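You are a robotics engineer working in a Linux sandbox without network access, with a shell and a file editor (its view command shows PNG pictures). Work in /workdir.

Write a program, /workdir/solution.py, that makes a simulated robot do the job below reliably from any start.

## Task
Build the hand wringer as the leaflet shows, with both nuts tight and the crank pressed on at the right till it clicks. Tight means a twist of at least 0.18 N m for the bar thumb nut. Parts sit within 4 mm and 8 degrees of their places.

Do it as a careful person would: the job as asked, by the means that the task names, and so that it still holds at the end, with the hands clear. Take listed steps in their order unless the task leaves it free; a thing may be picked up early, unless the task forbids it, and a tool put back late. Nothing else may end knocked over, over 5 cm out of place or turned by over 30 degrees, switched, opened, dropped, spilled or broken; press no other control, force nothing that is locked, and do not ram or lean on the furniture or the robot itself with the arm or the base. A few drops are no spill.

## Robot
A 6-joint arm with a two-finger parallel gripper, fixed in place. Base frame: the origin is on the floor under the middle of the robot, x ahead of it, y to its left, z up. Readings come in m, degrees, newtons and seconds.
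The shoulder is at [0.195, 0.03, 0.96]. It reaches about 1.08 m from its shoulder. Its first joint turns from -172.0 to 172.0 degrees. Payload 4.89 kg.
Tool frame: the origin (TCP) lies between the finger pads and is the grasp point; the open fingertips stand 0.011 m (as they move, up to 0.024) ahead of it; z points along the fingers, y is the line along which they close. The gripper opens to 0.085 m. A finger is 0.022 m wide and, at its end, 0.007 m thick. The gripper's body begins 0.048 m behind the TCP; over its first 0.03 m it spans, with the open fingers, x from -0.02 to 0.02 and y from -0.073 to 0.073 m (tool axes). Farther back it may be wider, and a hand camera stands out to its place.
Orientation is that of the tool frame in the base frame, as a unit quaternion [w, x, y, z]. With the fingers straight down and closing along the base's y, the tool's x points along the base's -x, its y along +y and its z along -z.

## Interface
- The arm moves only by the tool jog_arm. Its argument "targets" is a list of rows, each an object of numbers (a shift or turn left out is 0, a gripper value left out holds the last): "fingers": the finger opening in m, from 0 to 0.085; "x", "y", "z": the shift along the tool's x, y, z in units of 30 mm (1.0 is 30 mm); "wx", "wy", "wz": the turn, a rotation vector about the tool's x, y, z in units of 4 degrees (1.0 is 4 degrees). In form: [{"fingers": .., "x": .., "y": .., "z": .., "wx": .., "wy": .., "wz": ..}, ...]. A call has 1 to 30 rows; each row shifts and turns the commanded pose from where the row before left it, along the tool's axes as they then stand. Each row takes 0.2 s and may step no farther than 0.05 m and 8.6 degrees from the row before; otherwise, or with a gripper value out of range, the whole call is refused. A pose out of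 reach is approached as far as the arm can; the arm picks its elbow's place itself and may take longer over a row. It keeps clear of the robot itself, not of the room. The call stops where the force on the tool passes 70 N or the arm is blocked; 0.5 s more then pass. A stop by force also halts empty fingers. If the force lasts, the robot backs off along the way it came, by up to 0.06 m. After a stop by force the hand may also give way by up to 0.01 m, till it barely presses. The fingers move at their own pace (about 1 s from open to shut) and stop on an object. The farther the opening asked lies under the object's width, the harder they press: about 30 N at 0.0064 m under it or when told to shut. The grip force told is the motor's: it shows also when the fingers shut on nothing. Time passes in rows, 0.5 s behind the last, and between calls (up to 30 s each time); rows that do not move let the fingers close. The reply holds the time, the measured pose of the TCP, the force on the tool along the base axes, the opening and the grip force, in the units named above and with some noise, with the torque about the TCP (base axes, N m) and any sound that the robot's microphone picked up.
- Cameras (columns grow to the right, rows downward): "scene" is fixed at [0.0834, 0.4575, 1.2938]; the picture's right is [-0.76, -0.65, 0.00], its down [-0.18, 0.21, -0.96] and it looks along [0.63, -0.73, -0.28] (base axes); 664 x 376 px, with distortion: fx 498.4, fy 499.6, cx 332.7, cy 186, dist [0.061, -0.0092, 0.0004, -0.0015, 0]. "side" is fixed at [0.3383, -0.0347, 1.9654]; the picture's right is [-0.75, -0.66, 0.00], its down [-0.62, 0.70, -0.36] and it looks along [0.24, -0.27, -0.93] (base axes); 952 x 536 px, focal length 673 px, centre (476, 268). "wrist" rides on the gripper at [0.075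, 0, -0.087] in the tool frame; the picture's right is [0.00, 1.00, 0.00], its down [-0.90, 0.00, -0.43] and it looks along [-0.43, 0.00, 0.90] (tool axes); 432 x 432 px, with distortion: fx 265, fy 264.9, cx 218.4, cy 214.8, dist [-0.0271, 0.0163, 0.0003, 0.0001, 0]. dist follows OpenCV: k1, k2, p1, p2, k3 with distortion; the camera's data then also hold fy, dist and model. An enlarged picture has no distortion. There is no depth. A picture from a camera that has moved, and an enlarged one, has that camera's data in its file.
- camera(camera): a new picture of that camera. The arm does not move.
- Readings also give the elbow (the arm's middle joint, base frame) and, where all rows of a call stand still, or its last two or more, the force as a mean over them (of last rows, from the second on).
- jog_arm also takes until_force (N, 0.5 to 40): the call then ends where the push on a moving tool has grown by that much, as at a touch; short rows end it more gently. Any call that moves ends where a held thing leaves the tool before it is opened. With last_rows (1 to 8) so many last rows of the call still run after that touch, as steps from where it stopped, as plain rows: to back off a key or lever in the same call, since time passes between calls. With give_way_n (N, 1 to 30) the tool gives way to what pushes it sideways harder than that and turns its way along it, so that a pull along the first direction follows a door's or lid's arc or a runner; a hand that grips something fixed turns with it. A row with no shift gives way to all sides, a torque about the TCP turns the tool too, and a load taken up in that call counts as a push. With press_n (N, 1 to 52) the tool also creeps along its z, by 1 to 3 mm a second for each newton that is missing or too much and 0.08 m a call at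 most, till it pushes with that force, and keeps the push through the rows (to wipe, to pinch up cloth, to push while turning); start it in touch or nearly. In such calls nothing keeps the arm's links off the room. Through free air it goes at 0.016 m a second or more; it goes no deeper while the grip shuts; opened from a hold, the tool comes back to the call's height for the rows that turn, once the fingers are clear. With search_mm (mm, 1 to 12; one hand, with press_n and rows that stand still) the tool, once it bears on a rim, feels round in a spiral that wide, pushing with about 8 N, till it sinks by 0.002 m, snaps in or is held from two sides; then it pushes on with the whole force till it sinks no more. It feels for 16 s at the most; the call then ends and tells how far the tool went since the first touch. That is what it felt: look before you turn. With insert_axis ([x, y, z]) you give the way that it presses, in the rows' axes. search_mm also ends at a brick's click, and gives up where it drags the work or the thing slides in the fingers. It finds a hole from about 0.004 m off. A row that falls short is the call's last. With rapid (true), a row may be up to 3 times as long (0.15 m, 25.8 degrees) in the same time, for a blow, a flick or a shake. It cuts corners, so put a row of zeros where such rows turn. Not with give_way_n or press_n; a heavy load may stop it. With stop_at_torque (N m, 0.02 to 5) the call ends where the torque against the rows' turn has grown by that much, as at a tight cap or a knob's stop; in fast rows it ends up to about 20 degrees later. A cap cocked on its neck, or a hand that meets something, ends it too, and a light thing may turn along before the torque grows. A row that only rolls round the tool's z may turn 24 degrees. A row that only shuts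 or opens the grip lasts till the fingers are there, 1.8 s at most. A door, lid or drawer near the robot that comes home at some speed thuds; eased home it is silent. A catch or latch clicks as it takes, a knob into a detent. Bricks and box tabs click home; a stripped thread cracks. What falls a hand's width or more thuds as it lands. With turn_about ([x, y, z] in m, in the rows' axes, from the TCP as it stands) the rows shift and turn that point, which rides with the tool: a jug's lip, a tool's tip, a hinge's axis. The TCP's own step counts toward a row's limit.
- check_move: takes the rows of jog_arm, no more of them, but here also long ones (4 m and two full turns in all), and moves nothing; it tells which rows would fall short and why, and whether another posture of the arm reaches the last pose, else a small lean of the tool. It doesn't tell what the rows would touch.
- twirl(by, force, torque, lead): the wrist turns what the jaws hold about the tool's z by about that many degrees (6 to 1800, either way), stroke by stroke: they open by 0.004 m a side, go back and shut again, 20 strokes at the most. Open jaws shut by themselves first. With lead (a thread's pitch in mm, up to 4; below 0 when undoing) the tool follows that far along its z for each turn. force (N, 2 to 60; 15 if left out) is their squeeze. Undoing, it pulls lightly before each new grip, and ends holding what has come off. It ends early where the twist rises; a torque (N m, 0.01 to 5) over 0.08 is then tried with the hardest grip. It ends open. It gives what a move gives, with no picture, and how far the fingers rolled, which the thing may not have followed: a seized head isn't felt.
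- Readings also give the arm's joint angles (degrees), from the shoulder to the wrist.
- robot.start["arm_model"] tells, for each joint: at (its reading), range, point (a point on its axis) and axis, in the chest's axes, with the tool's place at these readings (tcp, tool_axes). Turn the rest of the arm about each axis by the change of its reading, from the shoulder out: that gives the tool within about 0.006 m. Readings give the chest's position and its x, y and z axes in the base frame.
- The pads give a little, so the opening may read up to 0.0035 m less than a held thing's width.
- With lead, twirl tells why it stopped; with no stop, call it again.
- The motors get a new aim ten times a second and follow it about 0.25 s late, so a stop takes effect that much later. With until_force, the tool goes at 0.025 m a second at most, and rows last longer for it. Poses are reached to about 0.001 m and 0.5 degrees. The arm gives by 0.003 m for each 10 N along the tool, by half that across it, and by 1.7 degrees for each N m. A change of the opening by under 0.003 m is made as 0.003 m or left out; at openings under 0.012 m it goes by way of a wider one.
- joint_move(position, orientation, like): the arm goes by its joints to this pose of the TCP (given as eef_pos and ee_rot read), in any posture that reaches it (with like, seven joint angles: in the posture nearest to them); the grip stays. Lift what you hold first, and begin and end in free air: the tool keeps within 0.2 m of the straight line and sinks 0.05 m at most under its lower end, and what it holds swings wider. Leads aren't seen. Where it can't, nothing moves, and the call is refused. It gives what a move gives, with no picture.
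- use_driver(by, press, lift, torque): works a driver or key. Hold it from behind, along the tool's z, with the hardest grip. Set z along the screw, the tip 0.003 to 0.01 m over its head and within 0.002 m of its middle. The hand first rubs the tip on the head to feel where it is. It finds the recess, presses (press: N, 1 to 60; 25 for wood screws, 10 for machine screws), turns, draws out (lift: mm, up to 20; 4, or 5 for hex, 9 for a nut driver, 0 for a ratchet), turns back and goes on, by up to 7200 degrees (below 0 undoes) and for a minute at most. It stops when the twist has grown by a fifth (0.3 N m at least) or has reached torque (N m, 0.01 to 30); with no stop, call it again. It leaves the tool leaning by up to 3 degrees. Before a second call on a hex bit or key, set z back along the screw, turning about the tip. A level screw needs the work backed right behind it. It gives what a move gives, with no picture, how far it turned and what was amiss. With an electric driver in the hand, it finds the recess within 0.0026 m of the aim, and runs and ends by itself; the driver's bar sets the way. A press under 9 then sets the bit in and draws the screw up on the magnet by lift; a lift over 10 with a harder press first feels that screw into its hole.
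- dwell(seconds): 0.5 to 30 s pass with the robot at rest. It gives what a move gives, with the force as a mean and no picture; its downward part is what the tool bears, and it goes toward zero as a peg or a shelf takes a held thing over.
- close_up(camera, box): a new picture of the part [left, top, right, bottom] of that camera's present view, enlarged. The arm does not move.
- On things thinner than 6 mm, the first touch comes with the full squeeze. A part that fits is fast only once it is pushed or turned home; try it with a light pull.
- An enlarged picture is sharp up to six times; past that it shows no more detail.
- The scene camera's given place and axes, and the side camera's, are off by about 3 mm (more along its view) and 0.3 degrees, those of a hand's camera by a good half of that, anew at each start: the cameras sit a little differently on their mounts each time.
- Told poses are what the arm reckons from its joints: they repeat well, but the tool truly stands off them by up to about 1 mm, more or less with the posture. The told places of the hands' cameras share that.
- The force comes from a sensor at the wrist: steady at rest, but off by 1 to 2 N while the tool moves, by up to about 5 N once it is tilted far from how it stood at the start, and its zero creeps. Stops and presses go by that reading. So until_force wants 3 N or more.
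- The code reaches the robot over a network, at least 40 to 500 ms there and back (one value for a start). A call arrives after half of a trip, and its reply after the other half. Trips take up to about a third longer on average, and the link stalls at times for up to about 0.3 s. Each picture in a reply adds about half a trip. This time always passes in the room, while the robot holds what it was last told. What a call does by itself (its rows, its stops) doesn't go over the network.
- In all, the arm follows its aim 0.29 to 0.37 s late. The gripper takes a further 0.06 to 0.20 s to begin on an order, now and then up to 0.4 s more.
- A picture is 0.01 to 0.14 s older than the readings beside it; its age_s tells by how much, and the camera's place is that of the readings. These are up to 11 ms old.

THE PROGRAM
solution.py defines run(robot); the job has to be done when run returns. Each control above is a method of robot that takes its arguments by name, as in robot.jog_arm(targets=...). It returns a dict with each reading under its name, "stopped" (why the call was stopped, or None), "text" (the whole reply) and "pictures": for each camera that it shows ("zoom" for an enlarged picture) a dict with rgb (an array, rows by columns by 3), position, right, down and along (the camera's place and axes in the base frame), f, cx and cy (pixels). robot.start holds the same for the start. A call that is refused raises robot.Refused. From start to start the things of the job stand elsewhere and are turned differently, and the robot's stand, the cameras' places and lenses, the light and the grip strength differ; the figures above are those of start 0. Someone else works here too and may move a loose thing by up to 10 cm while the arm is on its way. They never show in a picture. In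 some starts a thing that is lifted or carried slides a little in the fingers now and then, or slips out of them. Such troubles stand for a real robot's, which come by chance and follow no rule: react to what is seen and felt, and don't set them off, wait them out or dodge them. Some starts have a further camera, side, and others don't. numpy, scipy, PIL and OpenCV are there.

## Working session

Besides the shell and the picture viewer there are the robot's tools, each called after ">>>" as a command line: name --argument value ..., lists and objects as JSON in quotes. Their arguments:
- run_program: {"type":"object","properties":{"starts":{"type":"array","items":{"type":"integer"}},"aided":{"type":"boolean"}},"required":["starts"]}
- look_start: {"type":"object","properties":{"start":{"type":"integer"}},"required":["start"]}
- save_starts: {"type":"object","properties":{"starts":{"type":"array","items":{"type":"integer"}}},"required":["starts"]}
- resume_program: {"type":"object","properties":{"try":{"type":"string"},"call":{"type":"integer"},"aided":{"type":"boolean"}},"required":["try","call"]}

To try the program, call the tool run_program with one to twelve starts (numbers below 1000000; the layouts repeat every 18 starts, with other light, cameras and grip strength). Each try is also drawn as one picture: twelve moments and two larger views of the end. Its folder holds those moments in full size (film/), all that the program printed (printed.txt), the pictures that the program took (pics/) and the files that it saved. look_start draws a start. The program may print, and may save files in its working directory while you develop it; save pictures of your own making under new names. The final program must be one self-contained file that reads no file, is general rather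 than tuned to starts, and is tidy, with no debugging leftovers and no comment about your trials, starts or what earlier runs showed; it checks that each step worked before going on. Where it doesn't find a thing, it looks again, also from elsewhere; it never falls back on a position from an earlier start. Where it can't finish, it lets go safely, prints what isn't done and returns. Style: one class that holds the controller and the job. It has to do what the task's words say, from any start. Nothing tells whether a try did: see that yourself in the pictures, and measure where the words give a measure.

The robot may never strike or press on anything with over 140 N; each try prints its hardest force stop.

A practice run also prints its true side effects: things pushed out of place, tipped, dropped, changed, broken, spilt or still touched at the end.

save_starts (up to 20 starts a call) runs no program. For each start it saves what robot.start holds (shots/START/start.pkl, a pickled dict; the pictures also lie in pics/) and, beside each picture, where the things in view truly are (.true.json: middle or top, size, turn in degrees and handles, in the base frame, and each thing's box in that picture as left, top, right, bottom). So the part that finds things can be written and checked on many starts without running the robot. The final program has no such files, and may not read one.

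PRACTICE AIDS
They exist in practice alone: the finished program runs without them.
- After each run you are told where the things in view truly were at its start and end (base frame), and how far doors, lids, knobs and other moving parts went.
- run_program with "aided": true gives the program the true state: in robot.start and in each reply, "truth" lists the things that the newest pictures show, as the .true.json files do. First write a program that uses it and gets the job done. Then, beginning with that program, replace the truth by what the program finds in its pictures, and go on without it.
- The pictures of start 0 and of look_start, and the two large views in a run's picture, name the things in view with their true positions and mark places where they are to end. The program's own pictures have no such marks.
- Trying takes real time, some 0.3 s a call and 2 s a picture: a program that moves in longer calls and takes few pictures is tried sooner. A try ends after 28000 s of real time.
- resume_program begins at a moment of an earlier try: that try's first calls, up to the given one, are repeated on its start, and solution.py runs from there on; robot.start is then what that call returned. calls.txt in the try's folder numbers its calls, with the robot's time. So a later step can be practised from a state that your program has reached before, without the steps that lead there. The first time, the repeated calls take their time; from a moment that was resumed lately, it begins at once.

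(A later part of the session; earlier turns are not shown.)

View /workdir/my/side0.png

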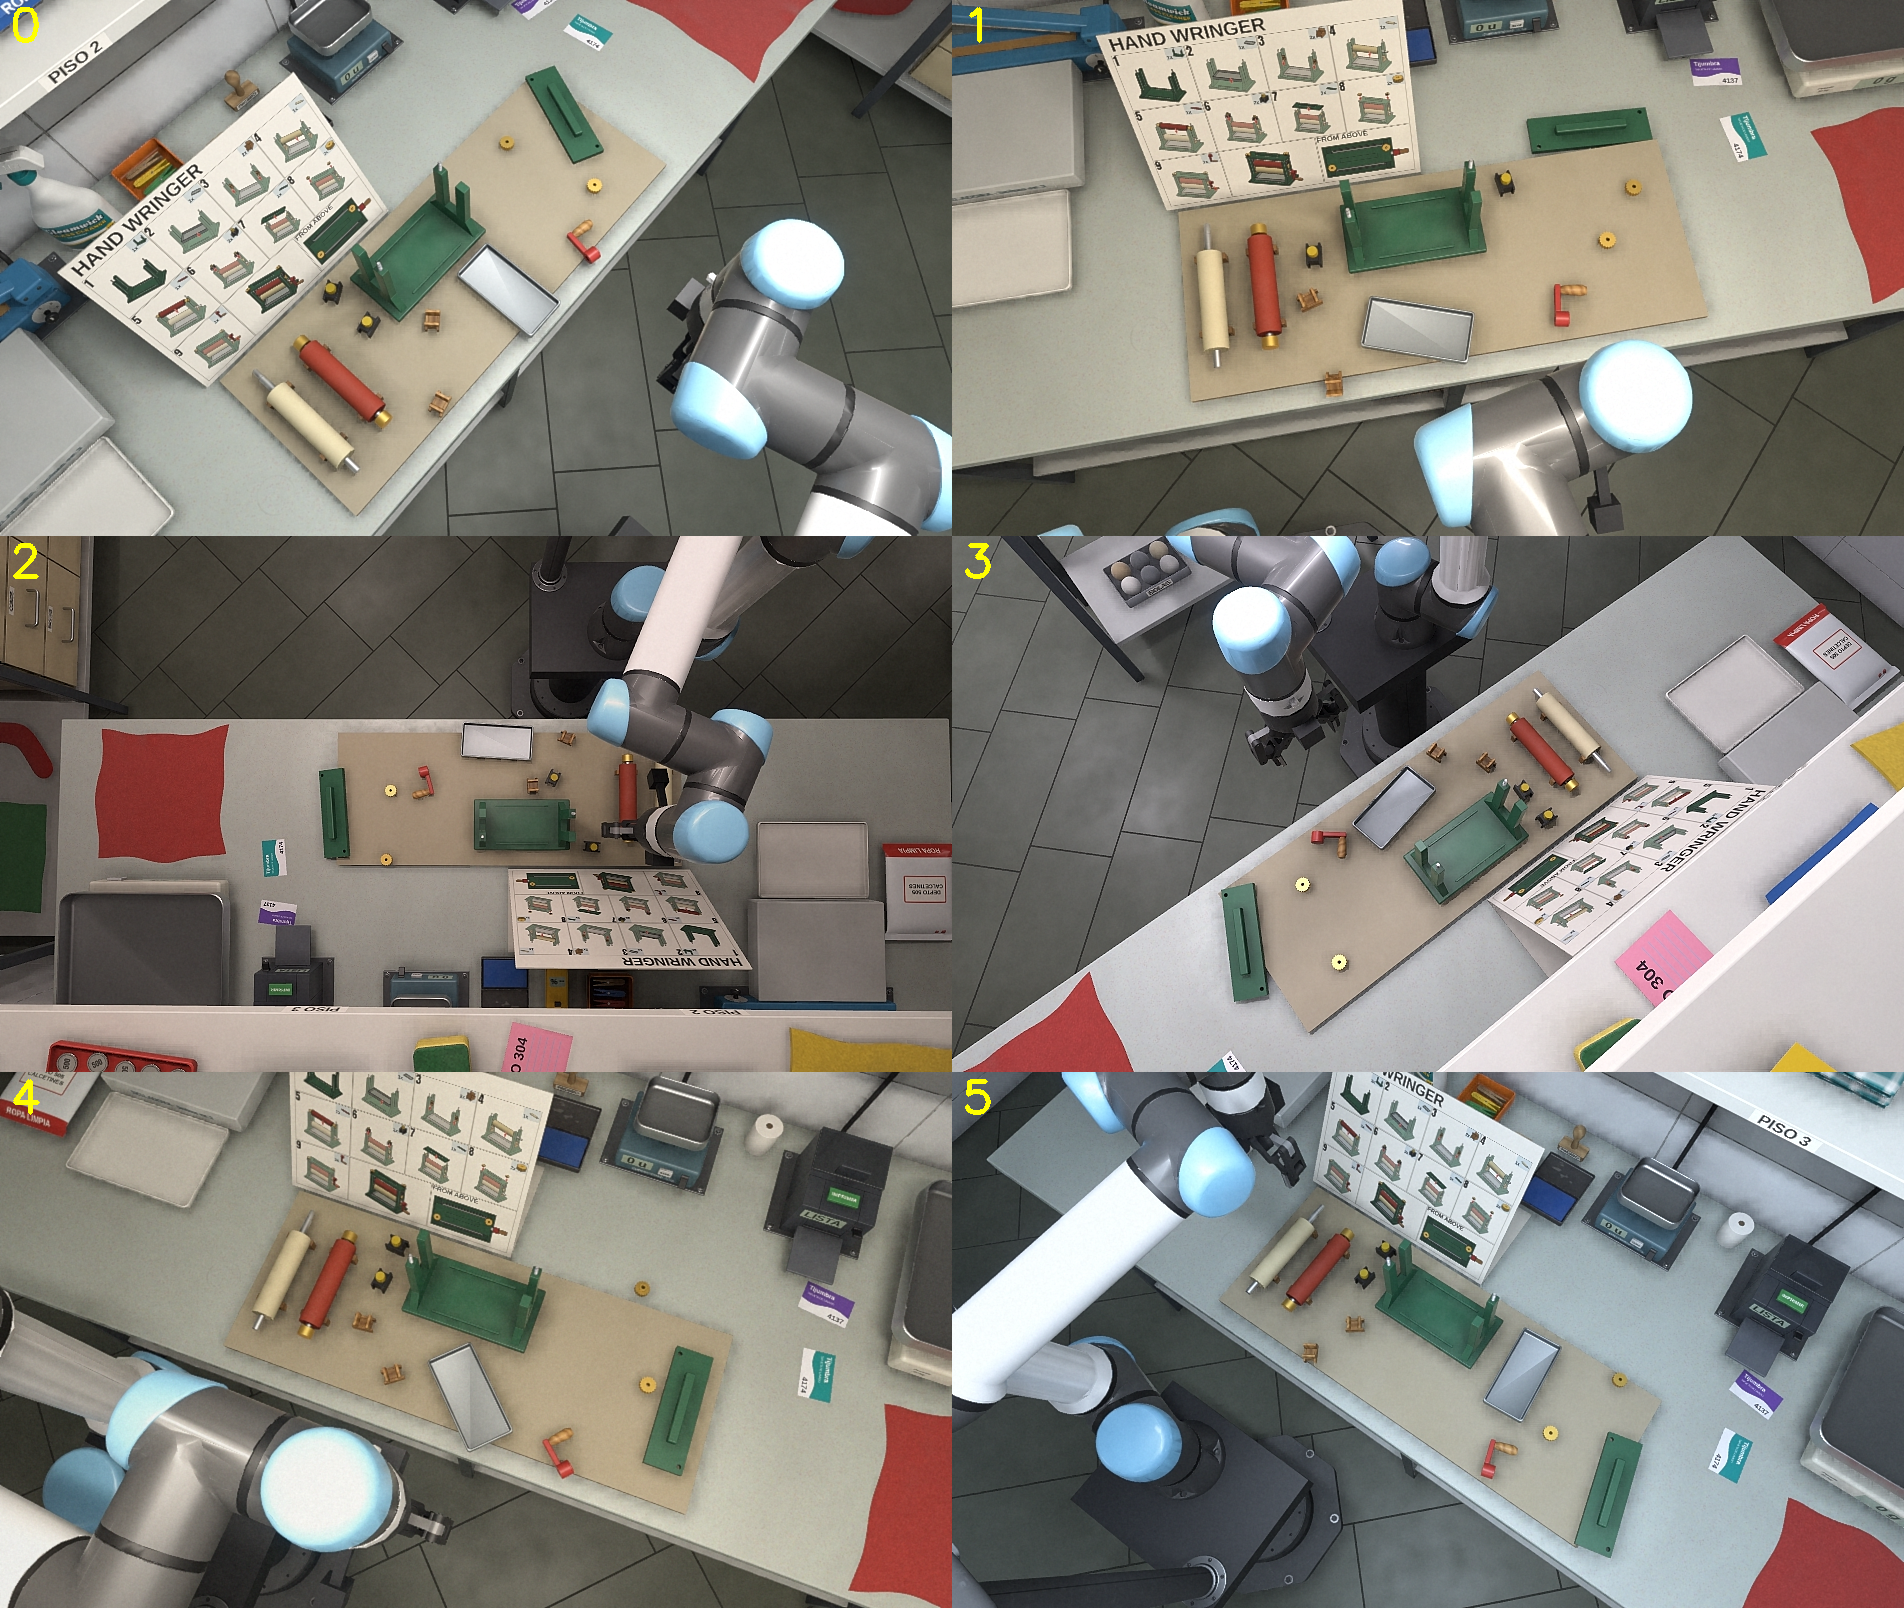

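View /workdir/my/side1.png

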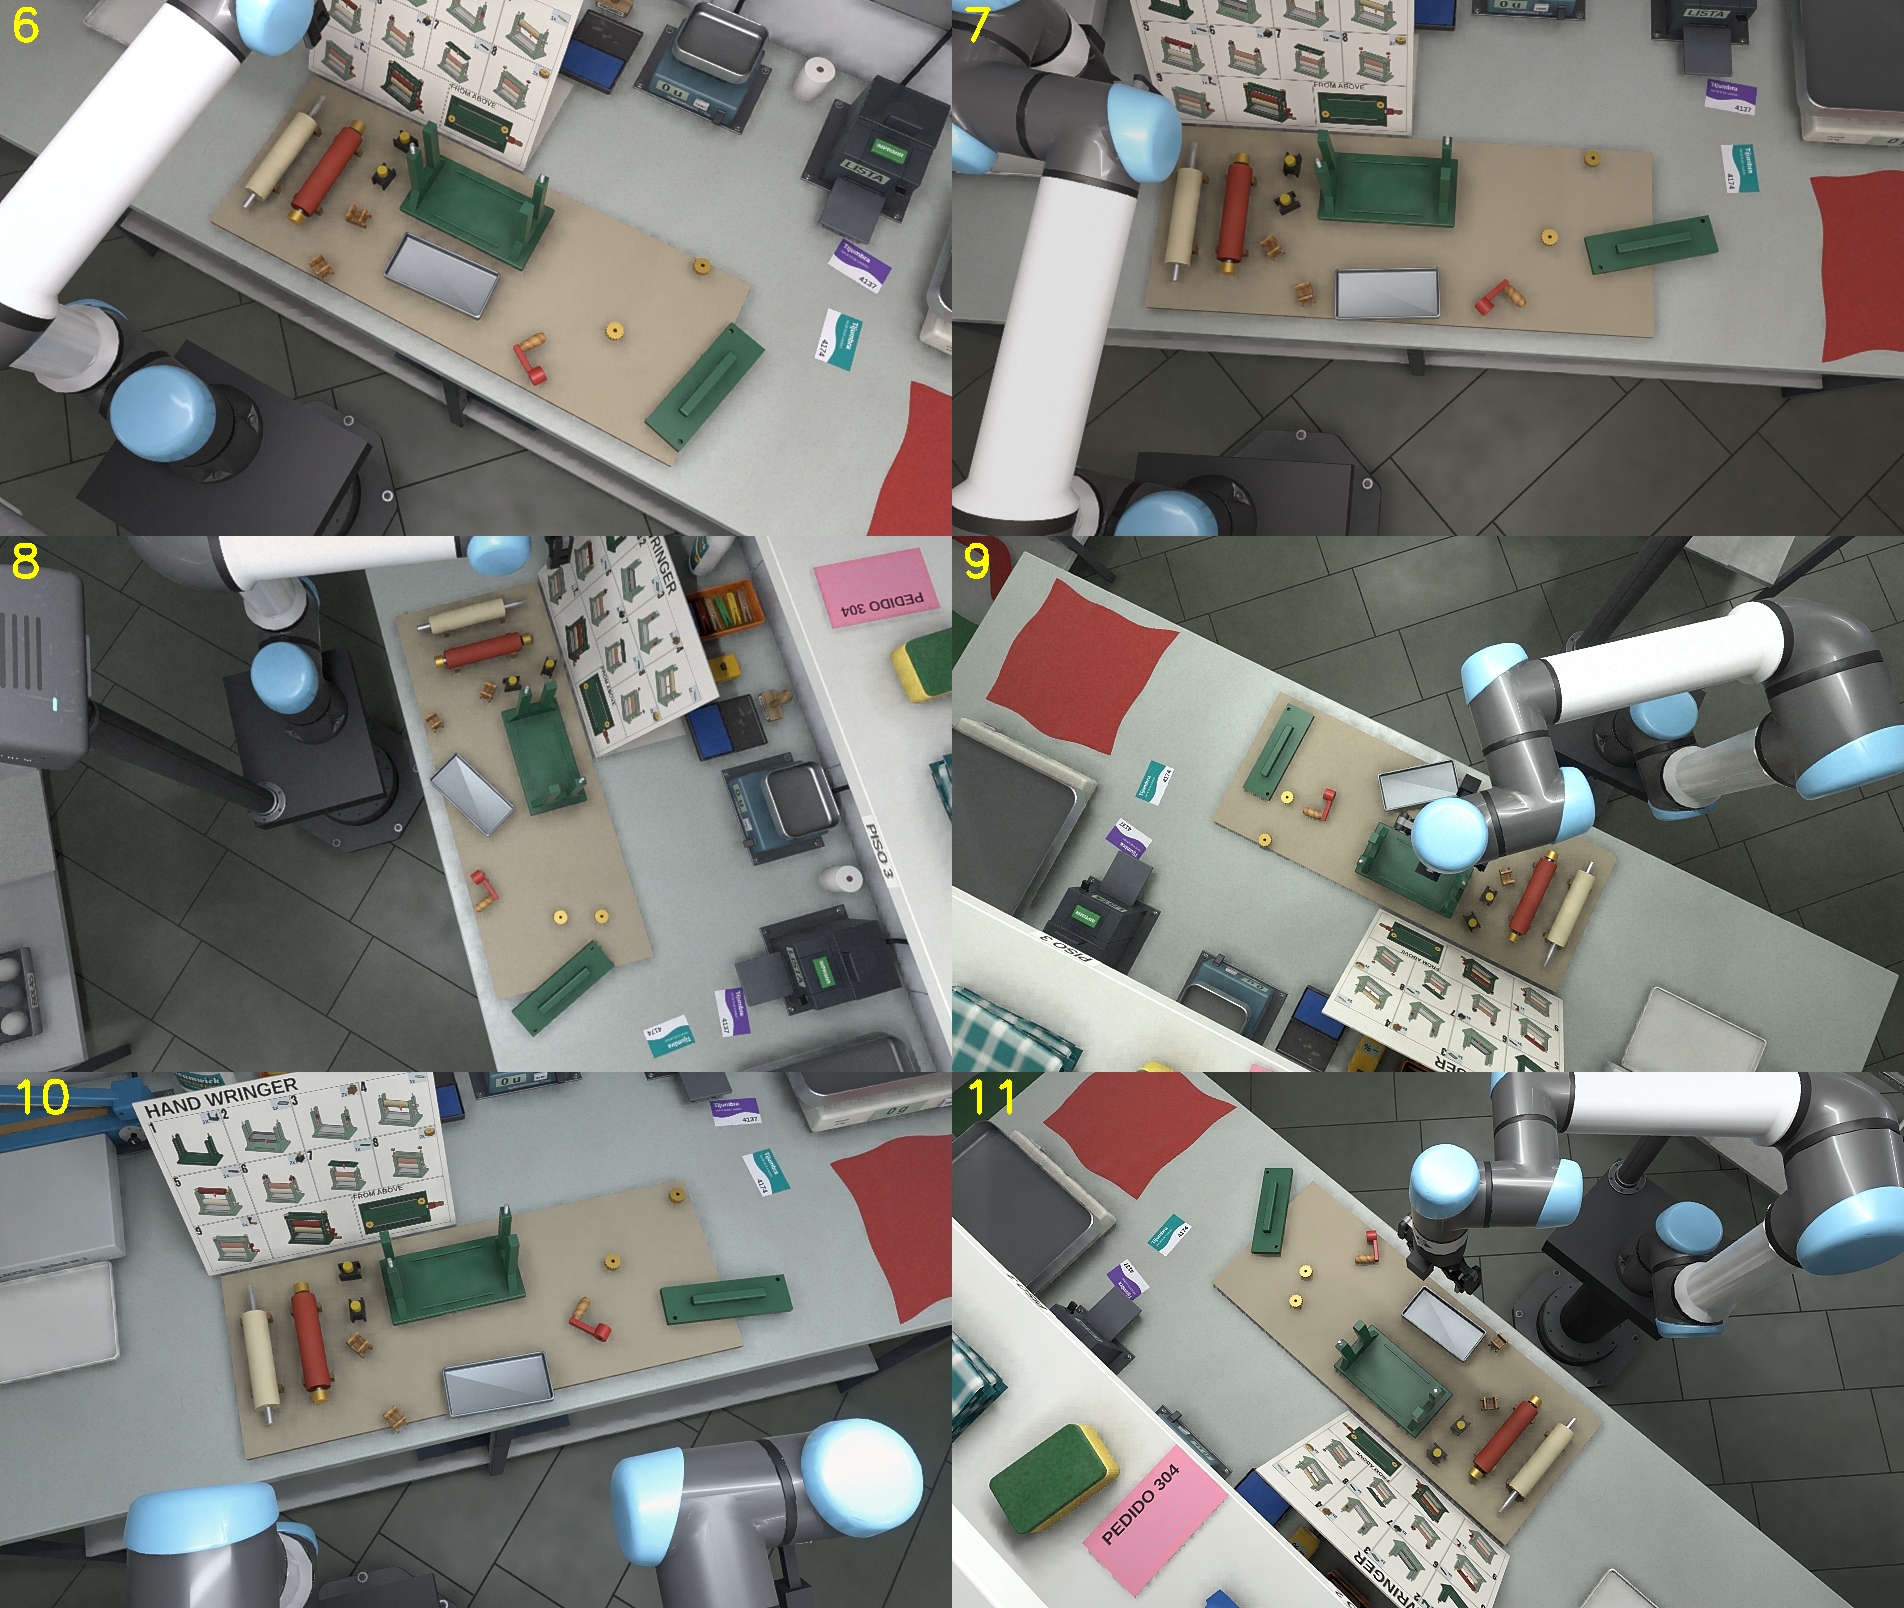

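View /workdir/my/side2.png

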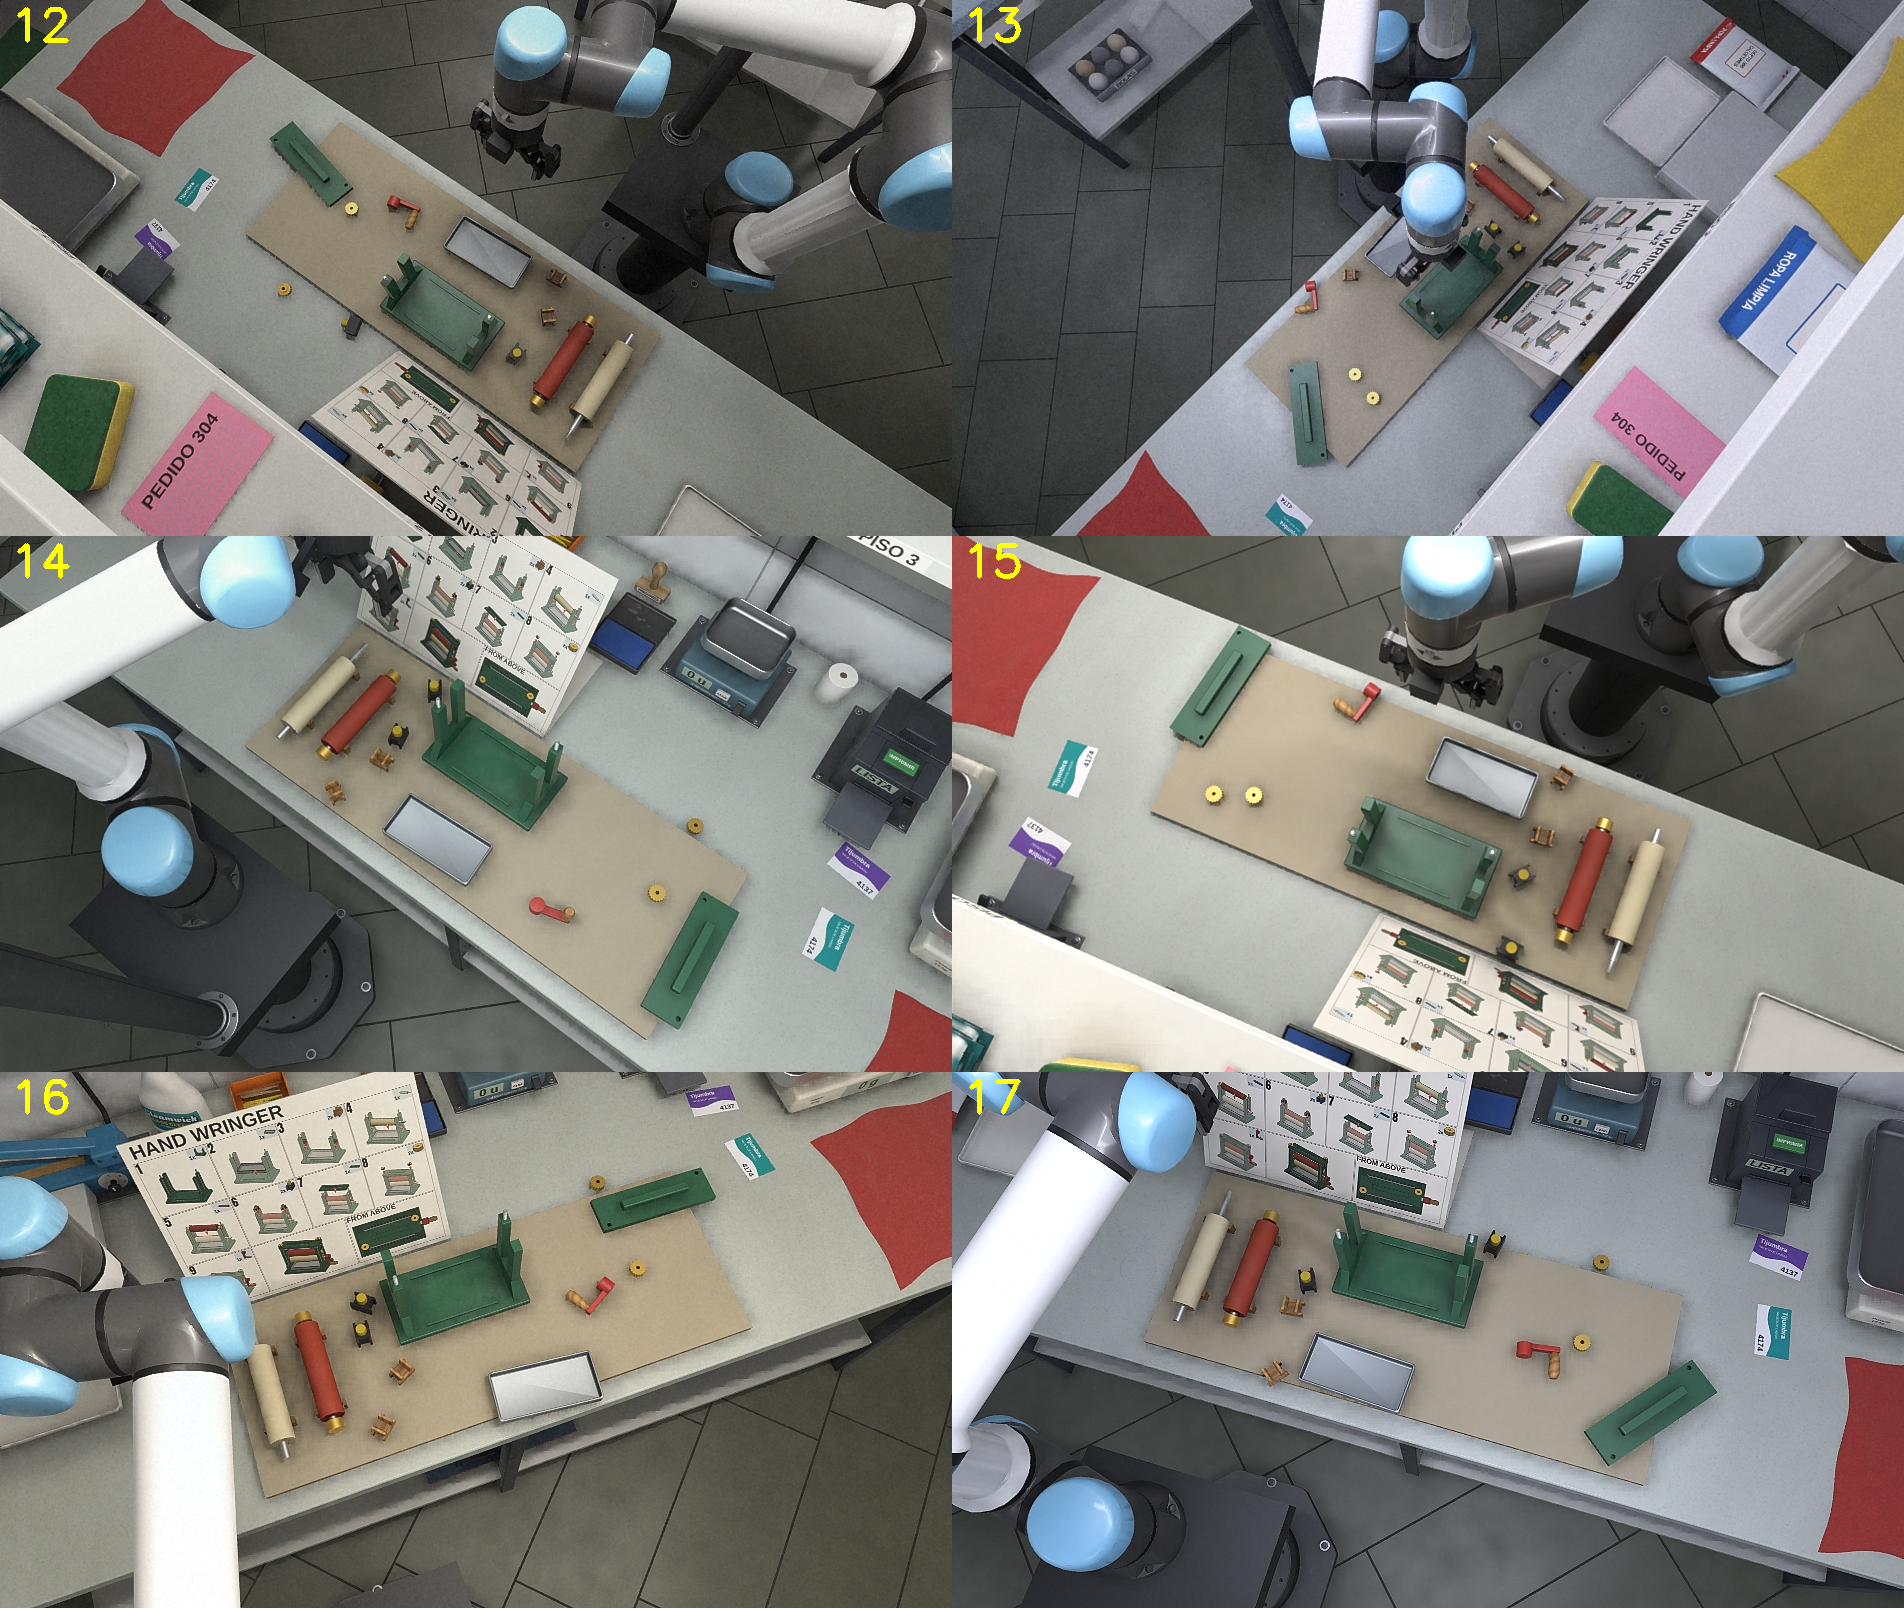

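```bash
mkdir -p /workdir/dev; cd /workdir; cat > dev/base.py <<'EOF'
import numpy as np, cv2, pickle
from scipy.spatial.transform import Rotation as Rot
def Rq(q): return Rot.from_quat([q[1],q[2],q[3],q[0]]).as_matrix()
def qR(R):
    q=Rot.from_matrix(R).as_quat(); return [float(q[3]),float(q[0]),float(q[1]),float(q[2])]
def rot(axis,deg):
    a=np.array(axis,float); return Rot.from_rotvec(a/np.linalg.norm(a)*np.radians(deg)).as_matrix()
X,Y,Z=np.eye(3)
DOWN=np.diag([-1.,1,-1])
def down(yaw=0,pitch=0): return rot(Z,yaw)@rot(Y,-pitch)@DOWN
class B:
    def __init__(s,robot):
        s.r=robot; s.last=robot.start; s.n=0; s.g=0.085
    @property
    def p(s): return np.array(s.last['eef_pos'])
    @property
    def R(s): return Rq(s.last['ee_rot'])
    def rows(s,p,R,step=0.04,astep=8.0,g=None,p0=None,R0=None):
        p0=s.p if p0 is None else p0; R0=s.R if R0 is None else R0
        p=np.array(p,float)
        rv=Rot.from_matrix(R0.T@R).as_rotvec()
        n=max(1,int(np.ceil(max(np.linalg.norm(p-p0)/step,np.degrees(np.linalg.norm(rv))/astep))))
        out=[]
        for i in range(n):
            Ri=R0@Rot.from_rotvec(rv*i/n).as_matrix()
            d=Ri.T@(p-p0)/n/0.03; w=np.degrees(rv/n)/4
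            row=dict(x=d[0],y=d[1],z=d[2],wx=w[0],wy=w[1],wz=w[2])
            row={k:float(v) for k,v in row.items()}
            if g is not None: row['fingers']=g
            out.append(row)
        return out
    def move(s,p,R=None,step=0.04,astep=8.0,g=None,**kw):
        R=s.R if R is None else R
        rows=s.rows(p,R,step,astep,g)
        for i in range(0,len(rows),30):
            s.last=s.r.jog_arm(targets=rows[i:i+30],**kw)
            if s.last['stopped']: break
        e=np.degrees(np.linalg.norm(Rot.from_matrix(s.R.T@R).as_rotvec()))
        print('move',np.round(p,4),'err',np.round((s.p-p)*1000,1),round(e,2),s.last['stopped'],'F',s.last['ft_force'],'M',s.last['moment'],'o',s.last['opening'],'t',s.last['time_s'],list(s.last.get('pictures',{})))
        return s.last
    def grip(s,g):
        s.last=s.r.jog_arm(targets=[dict(fingers=g)]); print('grip',g,s.last['opening'],s.last['finger_force'],s.last['ft_force']); return s.last
    def save(s,pic,name):
        cv2.imwrite(name+'.png',pic['rgb'][:,:,::-1]); pickle.dump(pic,open(name+'.pkl','wb'))
    def pic(s,name,cam='wrist'):
        r=s.r.camera(camera=cam); s.save(r['pictures'][cam],name); return r
    def zoom(s,name,box,cam='wrist'):
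        r=s.r.close_up(camera=cam,box=[int(b) for b in box]); s.save(r['pictures']['zoom'],name); return r
    def lookat(s,target,dist,yaw=0,pitch=0,**kw):
        R=down(yaw,pitch)
        al=R@np.array([-0.431,0,0.9024]); cam=np.array(target)-al*dist
        return s.move(cam-R@np.array([0.075,0,-0.087]),R,**kw)
EOF
cat > dev/e1.py <<'EOF'
def run(robot):
    b=B(robot)
    # start 2: frame at .55,-.25 ; leaflet .75,-.07,1.013
    b.move([0.5,-0.07,1.2],down())
    print(b.last['text'])
    b.lookat([0.75,-0.07,1.013],0.36,0,35)
    r=b.pic('leaf'); print(r['text'])
    for i,(x,y) in enumerate([(40,70),(160,70),(280,70),(40,170),(160,170),(280,170),(40,260),(160,260),(280,260)]):
        r=b.zoom(f'leaf{i}',[x,y,x+120,y+110])
    print(r['text'], {k:(v if k!='rgb' else v.shape) for k,v in r['pictures']['zoom'].items()})
EOF
cat dev/base.py dev/e1.py > solution.py
```

```text
(no output)
```

>>> run_program --starts '[2]'

```text
start 2: the program ran to its end; ended at 4 s after 12 calls; force stops 0; side effects: none; picture: runs/002_start2/film.png
truly, at the start (base frame, m): drip pan middle [0.358, -0.307, 0.901], turned 86.0 degrees; bearing block middle [0.35, -0.146, 0.905], turned 156.0 degrees; pressure block middle [0.443, -0.178, 0.909], turned 64.0 degrees; bearing block middle [0.46, -0.225, 0.905], turned -87.0 degrees; pressure block middle [0.6, -0.09, 0.909], turned -5.0 degrees; drive roller middle [0.49, 0.07, 0.915], turned -90.0 degrees; pressure roller middle [0.49, -0.01, 0.915], turned -90.0 degrees; top bar middle [0.524, -0.686, 0.904], turned -175.0 degrees; bar thumb nut middle [0.472, -0.552, 0.899], turned -170.0 degrees; bar thumb nut middle [0.631, -0.561, 0.899], turned 107.0 degrees; wringer crank middle [0.454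, -0.484, 0.903], turned 15.0 degrees; hand wringer leaflet middle [0.75, -0.07, 1.013], turned -90.0 degrees; wringer frame middle [0.55, -0.25, 0.98], turned -90.0 degrees; hand wringer work board middle [0.49, -0.28, 0.896], turned -90.0 degrees; clothes peg jaw middle [0.906, -0.046, 0.888], turned to -0.0 degrees (shut 0.0, open 16.0); order card middle [0.859, -0.279, 1.421], turned 167.0 degrees
truly, at the end (base frame, m): drip pan middle [0.358, -0.307, 0.901], turned 86.0 degrees; bearing block middle [0.35, -0.146, 0.905], turned 156.0 degrees; pressure block middle [0.443, -0.178, 0.909], turned 64.0 degrees; bearing block middle [0.46, -0.225, 0.905], turned -87.0 degrees; pressure block middle [0.6, -0.09, 0.909], turned -5.0 degrees; drive roller middle [0.49, 0.07, 0.915], turned -90.0 degrees; pressure roller middle [0.49, -0.01, 0.915], turned -90.0 degrees; top bar middle [0.524, -0.686, 0.904], turned -175.0 degrees; bar thumb nut middle [0.472, -0.552, 0.899], turned -170.0 degrees; bar thumb nut middle [0.631, -0.561, 0.899], turned 107.0 degrees; wringer crank middle [0.454, -0.484, 0.903], turned 15.0 degrees; hand wringer leaflet middle [0.75, -0.07, 1.013], turned -90.0 degrees; wringer frame middle [0.55, -0.25, 0.98], turned -90.0 degrees; hand wringer work board middle [0.49, -0.28, 0.896], turned -90.0 degrees
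truly, parts that move: clothes peg jaw turns from 0 (shut) to 16 (open) degrees: -0 at the start, -0 to -0 on the way, -0 at the end
move [ 0.5  -0.07  1.2 ] err [ 0.   0.3 -0.5] 0.11 None F [0.2, 0.0, 0.1] M [0.0, 0.03, 0.0] o 0.0851 t 1.1 []
time_s: 1.1
eef_pos: [0.5, -0.0697, 1.1995]
ee_rot: [0.001, 0.0, 1.0, 0.0]
ft_force: [0.2, 0.0, 0.1]
moment: [0.0, 0.03, 0.0]
opening: 0.0851
finger_force: 0.0
joint angles: [-26.6, -8.5, 0.0, 89.6, 81.2, 89.9, -26.6]
elbow: [0.0069, 0.034, 1.38]
joints allow a turn about the tool's z of: [200.0, -140.0]
chest position: [-0.0001, -0.0, 0.96]
chest axes: [[1.0, 0.0, 0.0], [0.0, 1.0, 0.0001], [0.0, -0.0001, 1.0]]
move [ 0.5479 -0.07    1.1619] err [-0.  -1.   0.9] 0.25 None F [-0.8, -2.2, 0.1] M [0.32, -0.18, 0.22] o 0.0851 t 2.7 []
taken
3.55 times; it has an f, cx and cy of its own {'position': array([ 0.4361, -0.0718,  1.1906]), 'right': array([-0.0023,  1.    ,  0.0012]), 'down': array([4.951e-01, 1.000e-04, 8.688e-01]), 'along': array([ 0.8688,  0.0026, -0.4951]), 'f': 939.9, 'cx': -219.1, 'cy': -142.6, 'age_s': 0.124, 'rgb': (432, 432, 3)}
```

```bash
cd /workdir; ls -R runs/002_start2 | head -70; cat runs/002_start2/calls.txt
```

```text
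runs/002_start2:
calls.txt
film
film.png
leaf.pkl
leaf.png
leaf0.pkl
leaf0.png
leaf1.pkl
leaf1.png
leaf2.pkl
leaf2.png
leaf3.pkl
leaf3.png
leaf4.pkl
leaf4.png
leaf5.pkl
leaf5.png
leaf6.pkl
leaf6.png
leaf7.pkl
leaf7.png
leaf8.pkl
leaf8.png
pics
printed.txt
solution.py

runs/002_start2/film:
00_0s.png
01_0s.png
02_0s.png
03_0s.png
04_0s.png
05_0s.png
06_4s.png
07_4s.png
08_4s.png
09_4s.png
10_4s.png
11_4s.png

runs/002_start2/pics:
000_scene.json
000_scene.png
000_side.json
000_side.png
000_wrist.json
000_wrist.png
003_wrist.json
003_wrist.png
004_zoom.json
004_zoom.png
005_zoom.json
005_zoom.png
006_zoom.json
006_zoom.png
007_zoom.json
007_zoom.png
008_zoom.json
008_zoom.png
009_zoom.json
009_zoom.png
010_zoom.json
010_zoom.png
011_zoom.json
011_zoom.png
012_zoom.json
012_zoom.png
1 1.1 s jog_arm
2 2.7 s jog_arm
3 2.8 s camera
4 2.9 s close_up
5 2.9 s close_up
6 3.0 s close_up
7 3.1 s close_up
8 3.2 s close_up
9 3.2 s close_up
10 3.3 s close_up
11 3.4 s close_up
12 3.5 s close_up
```

```bash
cd /workdir; cat > dev/mont.py <<'EOF'
import sys, cv2, numpy as np
# mont.py out cols scale files...
out,cols,sc=sys.argv[1],int(sys.argv[2]),float(sys.argv[3])
ims=[cv2.imread(f) for f in sys.argv[4:]]
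h=max(i.shape[0] for i in ims); w=max(i.shape[1] for i in ims)
rows=(len(ims)+cols-1)//cols
M=np.zeros((rows*h,cols*w,3),np.uint8)
for k,i in enumerate(ims):
    i=i.copy(); cv2.putText(i,sys.argv[4+k].split('/')[-1][:-4],(3,14),0,0.45,(255,0,255),1)
    M[k//cols*h:k//cols*h+i.shape[0],k%cols*w:k%cols*w+i.shape[1]]=i
if sc!=1: M=cv2.resize(M,None,fx=sc,fy=sc,interpolation=cv2.INTER_AREA if sc<1 else cv2.INTER_CUBIC)
cv2.imwrite(out,M)
EOF
python3 dev/mont.py my/m.png 3 1 runs/002_start2/leaf?.png
```

```text
(no output)
```

View /workdir/my/m.png

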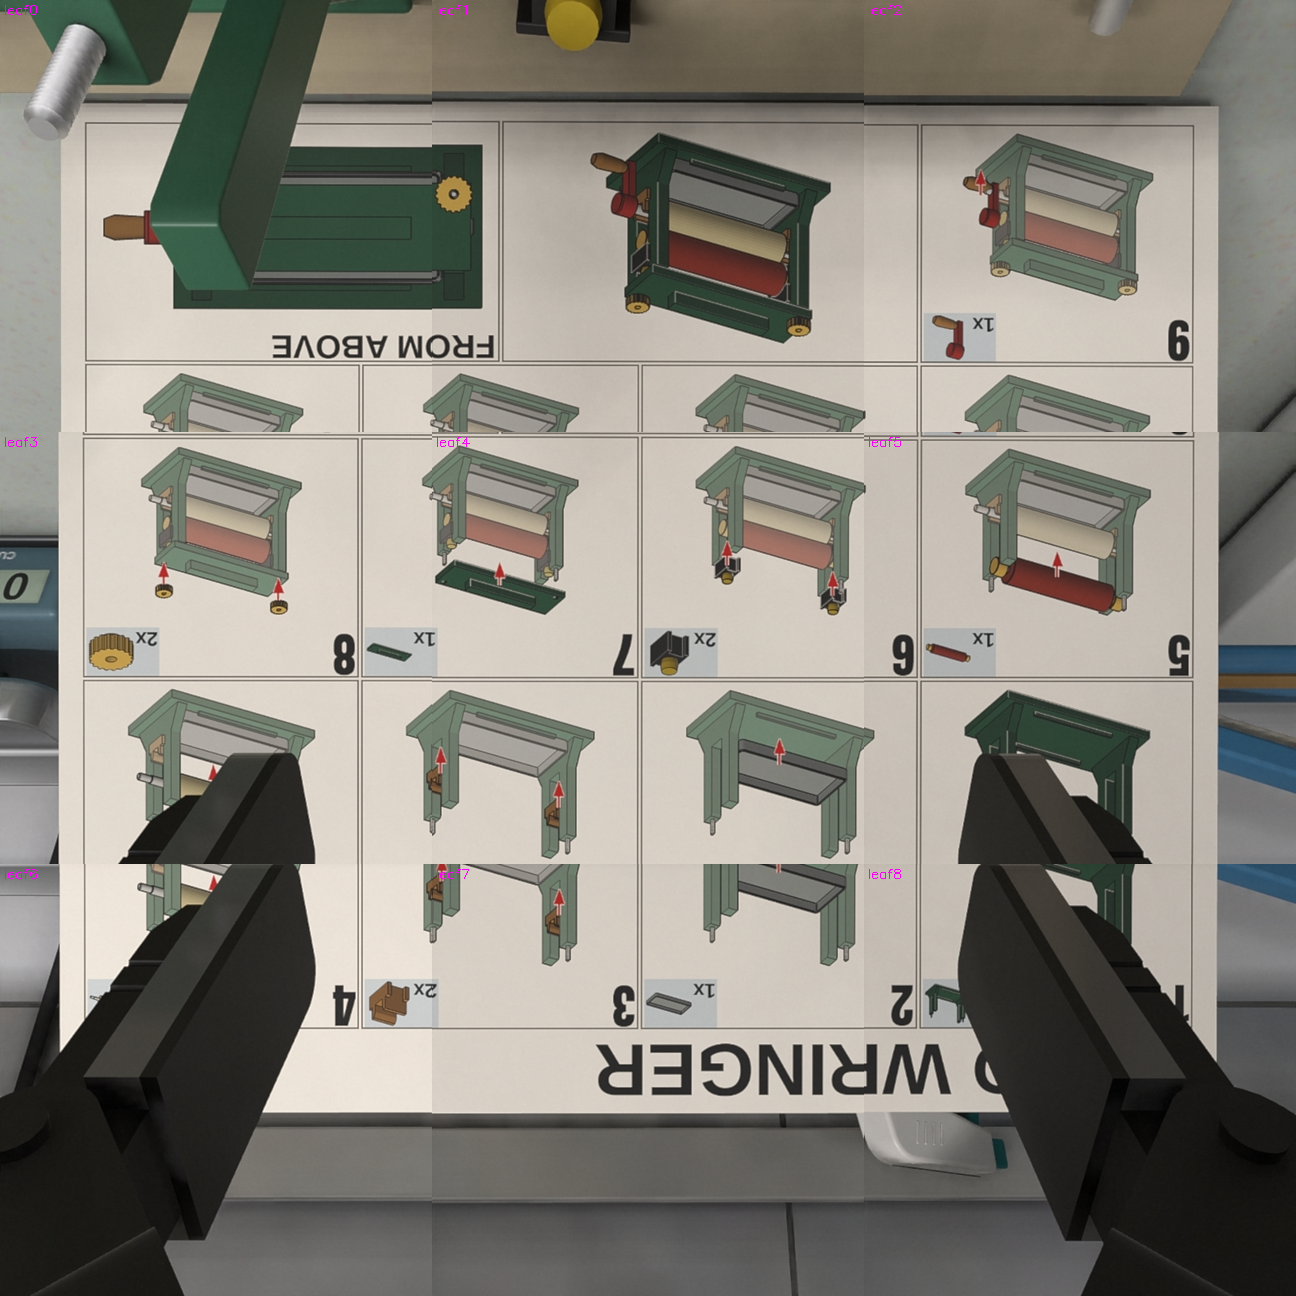

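```bash
cd /workdir; cat >> dev/base.py <<'EOF'
    def zoomat(s,name,P,size,cam=None):
        R=s.R; c=s.p+R@np.array([0.075,0,-0.087])
        ax=np.array([[0,1,0],[-0.9024,0,-0.431],[-0.431,0,0.9024]])@R.T
        v=ax@(np.array(P)-c); u=265*v[0]/v[2]+218; w=265*v[1]/v[2]+215; h=max(36,265*size/2/v[2])
        h=min(h,215); u=np.clip(u,h,432-h); w=np.clip(w,h,432-h)
        return s.zoom(name,[u-h,w-h,u+h,w+h])
EOF
cat > dev/e2.py <<'EOF'
def run(robot):
    b=B(robot)
    b.move([0.5,-0.07,1.2],down())
    b.lookat([0.75,-0.07,1.06],0.36,0,35)
    b.pic('leaf')
    k=0
    for z,x in ((1.075,0.78),(1.0,0.745),(0.925,0.71)):
        for y in (0.065,-0.025,-0.115,-0.205):
            b.zoomat(f'L{k:02d}',[x,y,z],0.1); k+=1
    b.move([0.5,-0.25,1.25],down())
    b.lookat([0.55,-0.25,0.98],0.35,0,-25.5)
    b.pic('ftop')
    b.zoomat('ftop_all',[0.55,-0.25,0.98],0.26)
    b.zoomat('ftop_L',[0.55,-0.16,1.0],0.1)
    b.zoomat('ftop_R',[0.55,-0.34,1.0],0.1)
    b.lookat([0.55,-0.25,0.98],0.35,0,20)
    b.zoomat('ffront',[0.55,-0.25,0.98],0.28)
    b.zoomat('ffront_L',[0.55,-0.16,0.98],0.2)
    b.zoomat('ffront_R',[0.55,-0.34,0.98],0.2)
    b.move([0.5,-0.35,1.25],down(45))
    b.lookat([0.55,-0.34,0.98],0.3,90,30)
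    b.zoomat('fside',[0.55,-0.34,0.98],0.22)
    b.zoomat('fside_lo',[0.55,-0.34,0.93],0.12)
    b.zoomat('fside_hi',[0.55,-0.34,1.03],0.12)
    b.zoomat('fside_far',[0.55,-0.16,0.93],0.14)
    b.move([0.45,-0.4,1.25],down(45))
    for nm,P,sz in (('crank',[0.454,-0.484,0.903],0.1),('nut',[0.472,-0.552,0.899],0.04),('bar',[0.524,-0.686,0.904],0.23),('pan',[0.358,-0.307,0.901],0.19),('bb',[0.35,-0.146,0.905],0.06),('pb',[0.443,-0.178,0.909],0.06),('pr',[0.49,-0.01,0.915],0.25),('dr',[0.49,0.07,0.915],0.26)):
        d=0.3 if sz>0.15 else 0.24
        if nm=='pb': d=0.3
        b.lookat(P,d,0,-25.5); b.zoomat(nm+'_top',P,sz)
        b.lookat(P,d,0,20); b.zoomat(nm+'_a',P,sz)
        if nm in ('crank','nut','bar'):
            b.lookat(P,d,90,20); b.zoomat(nm+'_b',P,sz)
        else:
            b.lookat(P,d,-60,15); b.zoomat(nm+'_b',P,sz)
        b.move(b.p*[1,1,0]+[0,0,1.2],down())
EOF
cat dev/base.py dev/e2.py > solution.py
```

```text
(no output)
```

>>> run_program --starts '[2]'

```text
start 2: the program ran to its end; ended at 85 s after 88 calls; force stops 0; side effects: none; picture: runs/003_start2/film.png
truly, at the start (base frame, m): drip pan middle [0.358, -0.307, 0.901], turned 86.0 degrees; bearing block middle [0.35, -0.146, 0.905], turned 156.0 degrees; pressure block middle [0.443, -0.178, 0.909], turned 64.0 degrees; bearing block middle [0.46, -0.225, 0.905], turned -87.0 degrees; pressure block middle [0.6, -0.09, 0.909], turned -5.0 degrees; drive roller middle [0.49, 0.07, 0.915], turned -90.0 degrees; pressure roller middle [0.49, -0.01, 0.915], turned -90.0 degrees; top bar middle [0.524, -0.686, 0.904], turned -175.0 degrees; bar thumb nut middle [0.472, -0.552, 0.899], turned -170.0 degrees; bar thumb nut middle [0.631, -0.561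, 0.899], turned 107.0 degrees; wringer crank middle [0.454, -0.484, 0.903], turned 15.0 degrees; hand wringer leaflet middle [0.75, -0.07, 1.013], turned -90.0 degrees; wringer frame middle [0.55, -0.25, 0.98], turned -90.0 degrees; hand wringer work board middle [0.49, -0.28, 0.896], turned -90.0 degrees; clothes peg jaw middle [0.906, -0.046, 0.888], turned to -0.0 degrees (shut 0.0, open 16.0); order card middle [0.859, -0.279, 1.421], turned 167.0 degrees
truly, at the end (base frame, m): drip pan middle [0.358, -0.307, 0.901], turned 86.0 degrees; bearing block middle [0.35, -0.146, 0.905], turned 156.0 degrees; pressure block middle [0.443, -0.178, 0.909], turned 64.0 degrees; bearing block middle [0.46, -0.225, 0.905], turned -87.0 degrees; pressure block middle [0.6, -0.09, 0.909], turned -5.0 degrees; drive roller middle [0.49, 0.07, 0.915], turned -90.0 degrees; pressure roller middle [0.49, -0.01, 0.915], turned -90.0 degrees; top bar middle [0.524, -0.686, 0.904], turned -175.0 degrees; bar thumb nut middle [0.472, -0.552, 0.899], turned -170.0 degrees; bar thumb nut middle [0.631, -0.561, 0.899], turned 107.0 degrees; wringer crank middle [0.454, -0.484, 0.903], turned 15.0 degrees; hand wringer leaflet middle [0.75, -0.07, 1.013], turned -90.0 degrees
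truly, parts that move: clothes peg jaw turns from 0 (shut) to 16 (open) degrees: -0 at the start, -0 to -0 on the way, -0 at the end; token counter switch turns from 0 (shut) to 40 (open) degrees: -0 at the start, -0 to -0 on the way, -0 at the end; counter zero key slides from 0 (shut) to 3 (open) mm: -0 at the start, -0 to -0 on the way, -0 at the end; ticket printer switch turns from 0 (shut) to 40 (open) degrees: 40 at the start, 40 to 40 on the way, 40 at the end
19.4] 35.96 None F [-0.5, -1.4, 0.1] M [0.2, -0.12, 0.05] o 0.0851 t 41.8 []
move [ 0.3881 -0.307   1.0902] err [ 0.5 -0.2  0.3] 0.12 None F [0.6, 0.2, 0.3] M [-0.07, 0.12, -0.03] o 0.0851 t 45.0 []
move [ 0.2441 -0.307   1.0551] err [ 0.3 -0.3 -0.1] 0.17 None F [-0.2, -1.4, 0.1] M [0.22, -0.08, 0.1] o 0.0851 t 47.0 []
move [ 0.308  -0.2204  1.0644] err [ 0.1  0.1 -0.5] 0.39 None F [-0.6, -0.6, -0.3] M [0.09, -0.11, 0.05] o 0.0851 t 49.3 []
move [ 0.3081 -0.2203  1.2   ] err [ 0.1 -1.   0.7] 0.34 None F [0.4, -0.6, -0.1] M [0.07, 0.05, -0.01] o 0.0851 t 51.6 []
move [ 0.3801 -0.146   1.0342] err [ 0.1  0.9 -0.8] 0.37 None F [0.4, 0.5, 0.4] M [-0.11, 0.09, 0.01] o 0.0851 t 53.3 []
move [ 0.279 -0.146  1.017] err [ 0.1 -1.4  0.1] 0.56 None F [-0.3, -0.9, -0.1] M [0.16, -0.09, 0.08] o 0.0851 t 55.2 []
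move [ 0.3195 -0.0932  1.0228] err [-0.7  0.6  0.3] 0.1 None F [0.0, -0.8, -0.4] M [0.11, -0.02, 0.04] o 0.0851 t 57.6 []
move [ 0.3188 -0.0926  1.2   ] err [ 1.1 -0.7 -0.1] 0.41 None F [0.1, 0.1, 0.2] M [-0.03, 0.01, 0.0] o 0.0851 t 59.9 []
move [ 0.4731 -0.178   1.0982] err [-0.3 -0.1  0.4] 0.12 None F [0.5, 0.2, 0.5] M [-0.08, 0.1, -0.03] o 0.0851 t 61.8 []
move [ 0.3291 -0.178   1.0631] err [ 0.1  0.  -0.3] 0.57 None F [-0.5, -0.9, 0.0] M [0.17, -0.12, 0.06] o 0.0851 t 63.7 []
move [ 0.393  -0.0914  1.0724] err [ 0.5 -0.  -0.3] 0.51 None F [-0.6, -0.3, -0.2] M [0.05, -0.09, 0.04] o 0.0851 t 66.0 []
move [ 0.3935 -0.0914  1.2   ] err [-0.6 -0.1  0.2] 0.38 None F [0.1, 0.2, 0.3] M [-0.03, 0.02, -0.01] o 0.0851 t 68.4 []
move [ 0.5201 -0.01    1.1042] err [ 0.3 -0.7  0.1] 0.36 None F [0.8, 0.4, 0.1] M [-0.08, 0.15, -0.02] o 0.0851 t 70.0 []
move [ 0.3761 -0.01    1.0691] err [ 0.9  1.1 -0.7] 0.58 None F [-0.5, -1.0, 0.3] M [0.18, -0.11, 0.08] o 0.0851 t 71.9 []
move [0.44   0.0766 1.0784] err [-0.3 -0.4 -0. ] 0.3 None F [0.1, -0.9, 0.1] M [0.14, -0.01, 0.04] o 0.0851 t 74.3 []
move [0.4397 0.0762 1.2   ] err [-0.4 -0.6  0.4] 0.5 None F [0.2, -0.5, 0.3] M [0.06, 0.03, 0.0] o 0.0851 t 76.6 []
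move [0.5201 0.07   1.1042] err [-1.   0.5  0.1] 0.39 None F [0.5, 0.3, 0.2] M [-0.07, 0.09, -0.03] o 0.0851 t 78.1 []
move [0.3761 0.07   1.0691] err [ 0.8 -0.6 -0.8] 0.3 None F [-0.2, -1.7, -0.2] M [0.26, -0.08, 0.11] o 0.0851 t 80.0 []
move [0.44   0.1566 1.0784] err [-0.6  0.2  0.6] 0.49 None F [0.0, -1.1, -0.1] M [0.16, -0.01, 0.04] o 0.0851 t 82.3 []
move [0.4394 0.1568 1.2   ] err [ 0.1 -0.3 -0.6] 0.41 None F [0.1, 0.1, -0.5] M [-0.02, 0.03, -0.01] o 0.0851 t 84.7 []
```

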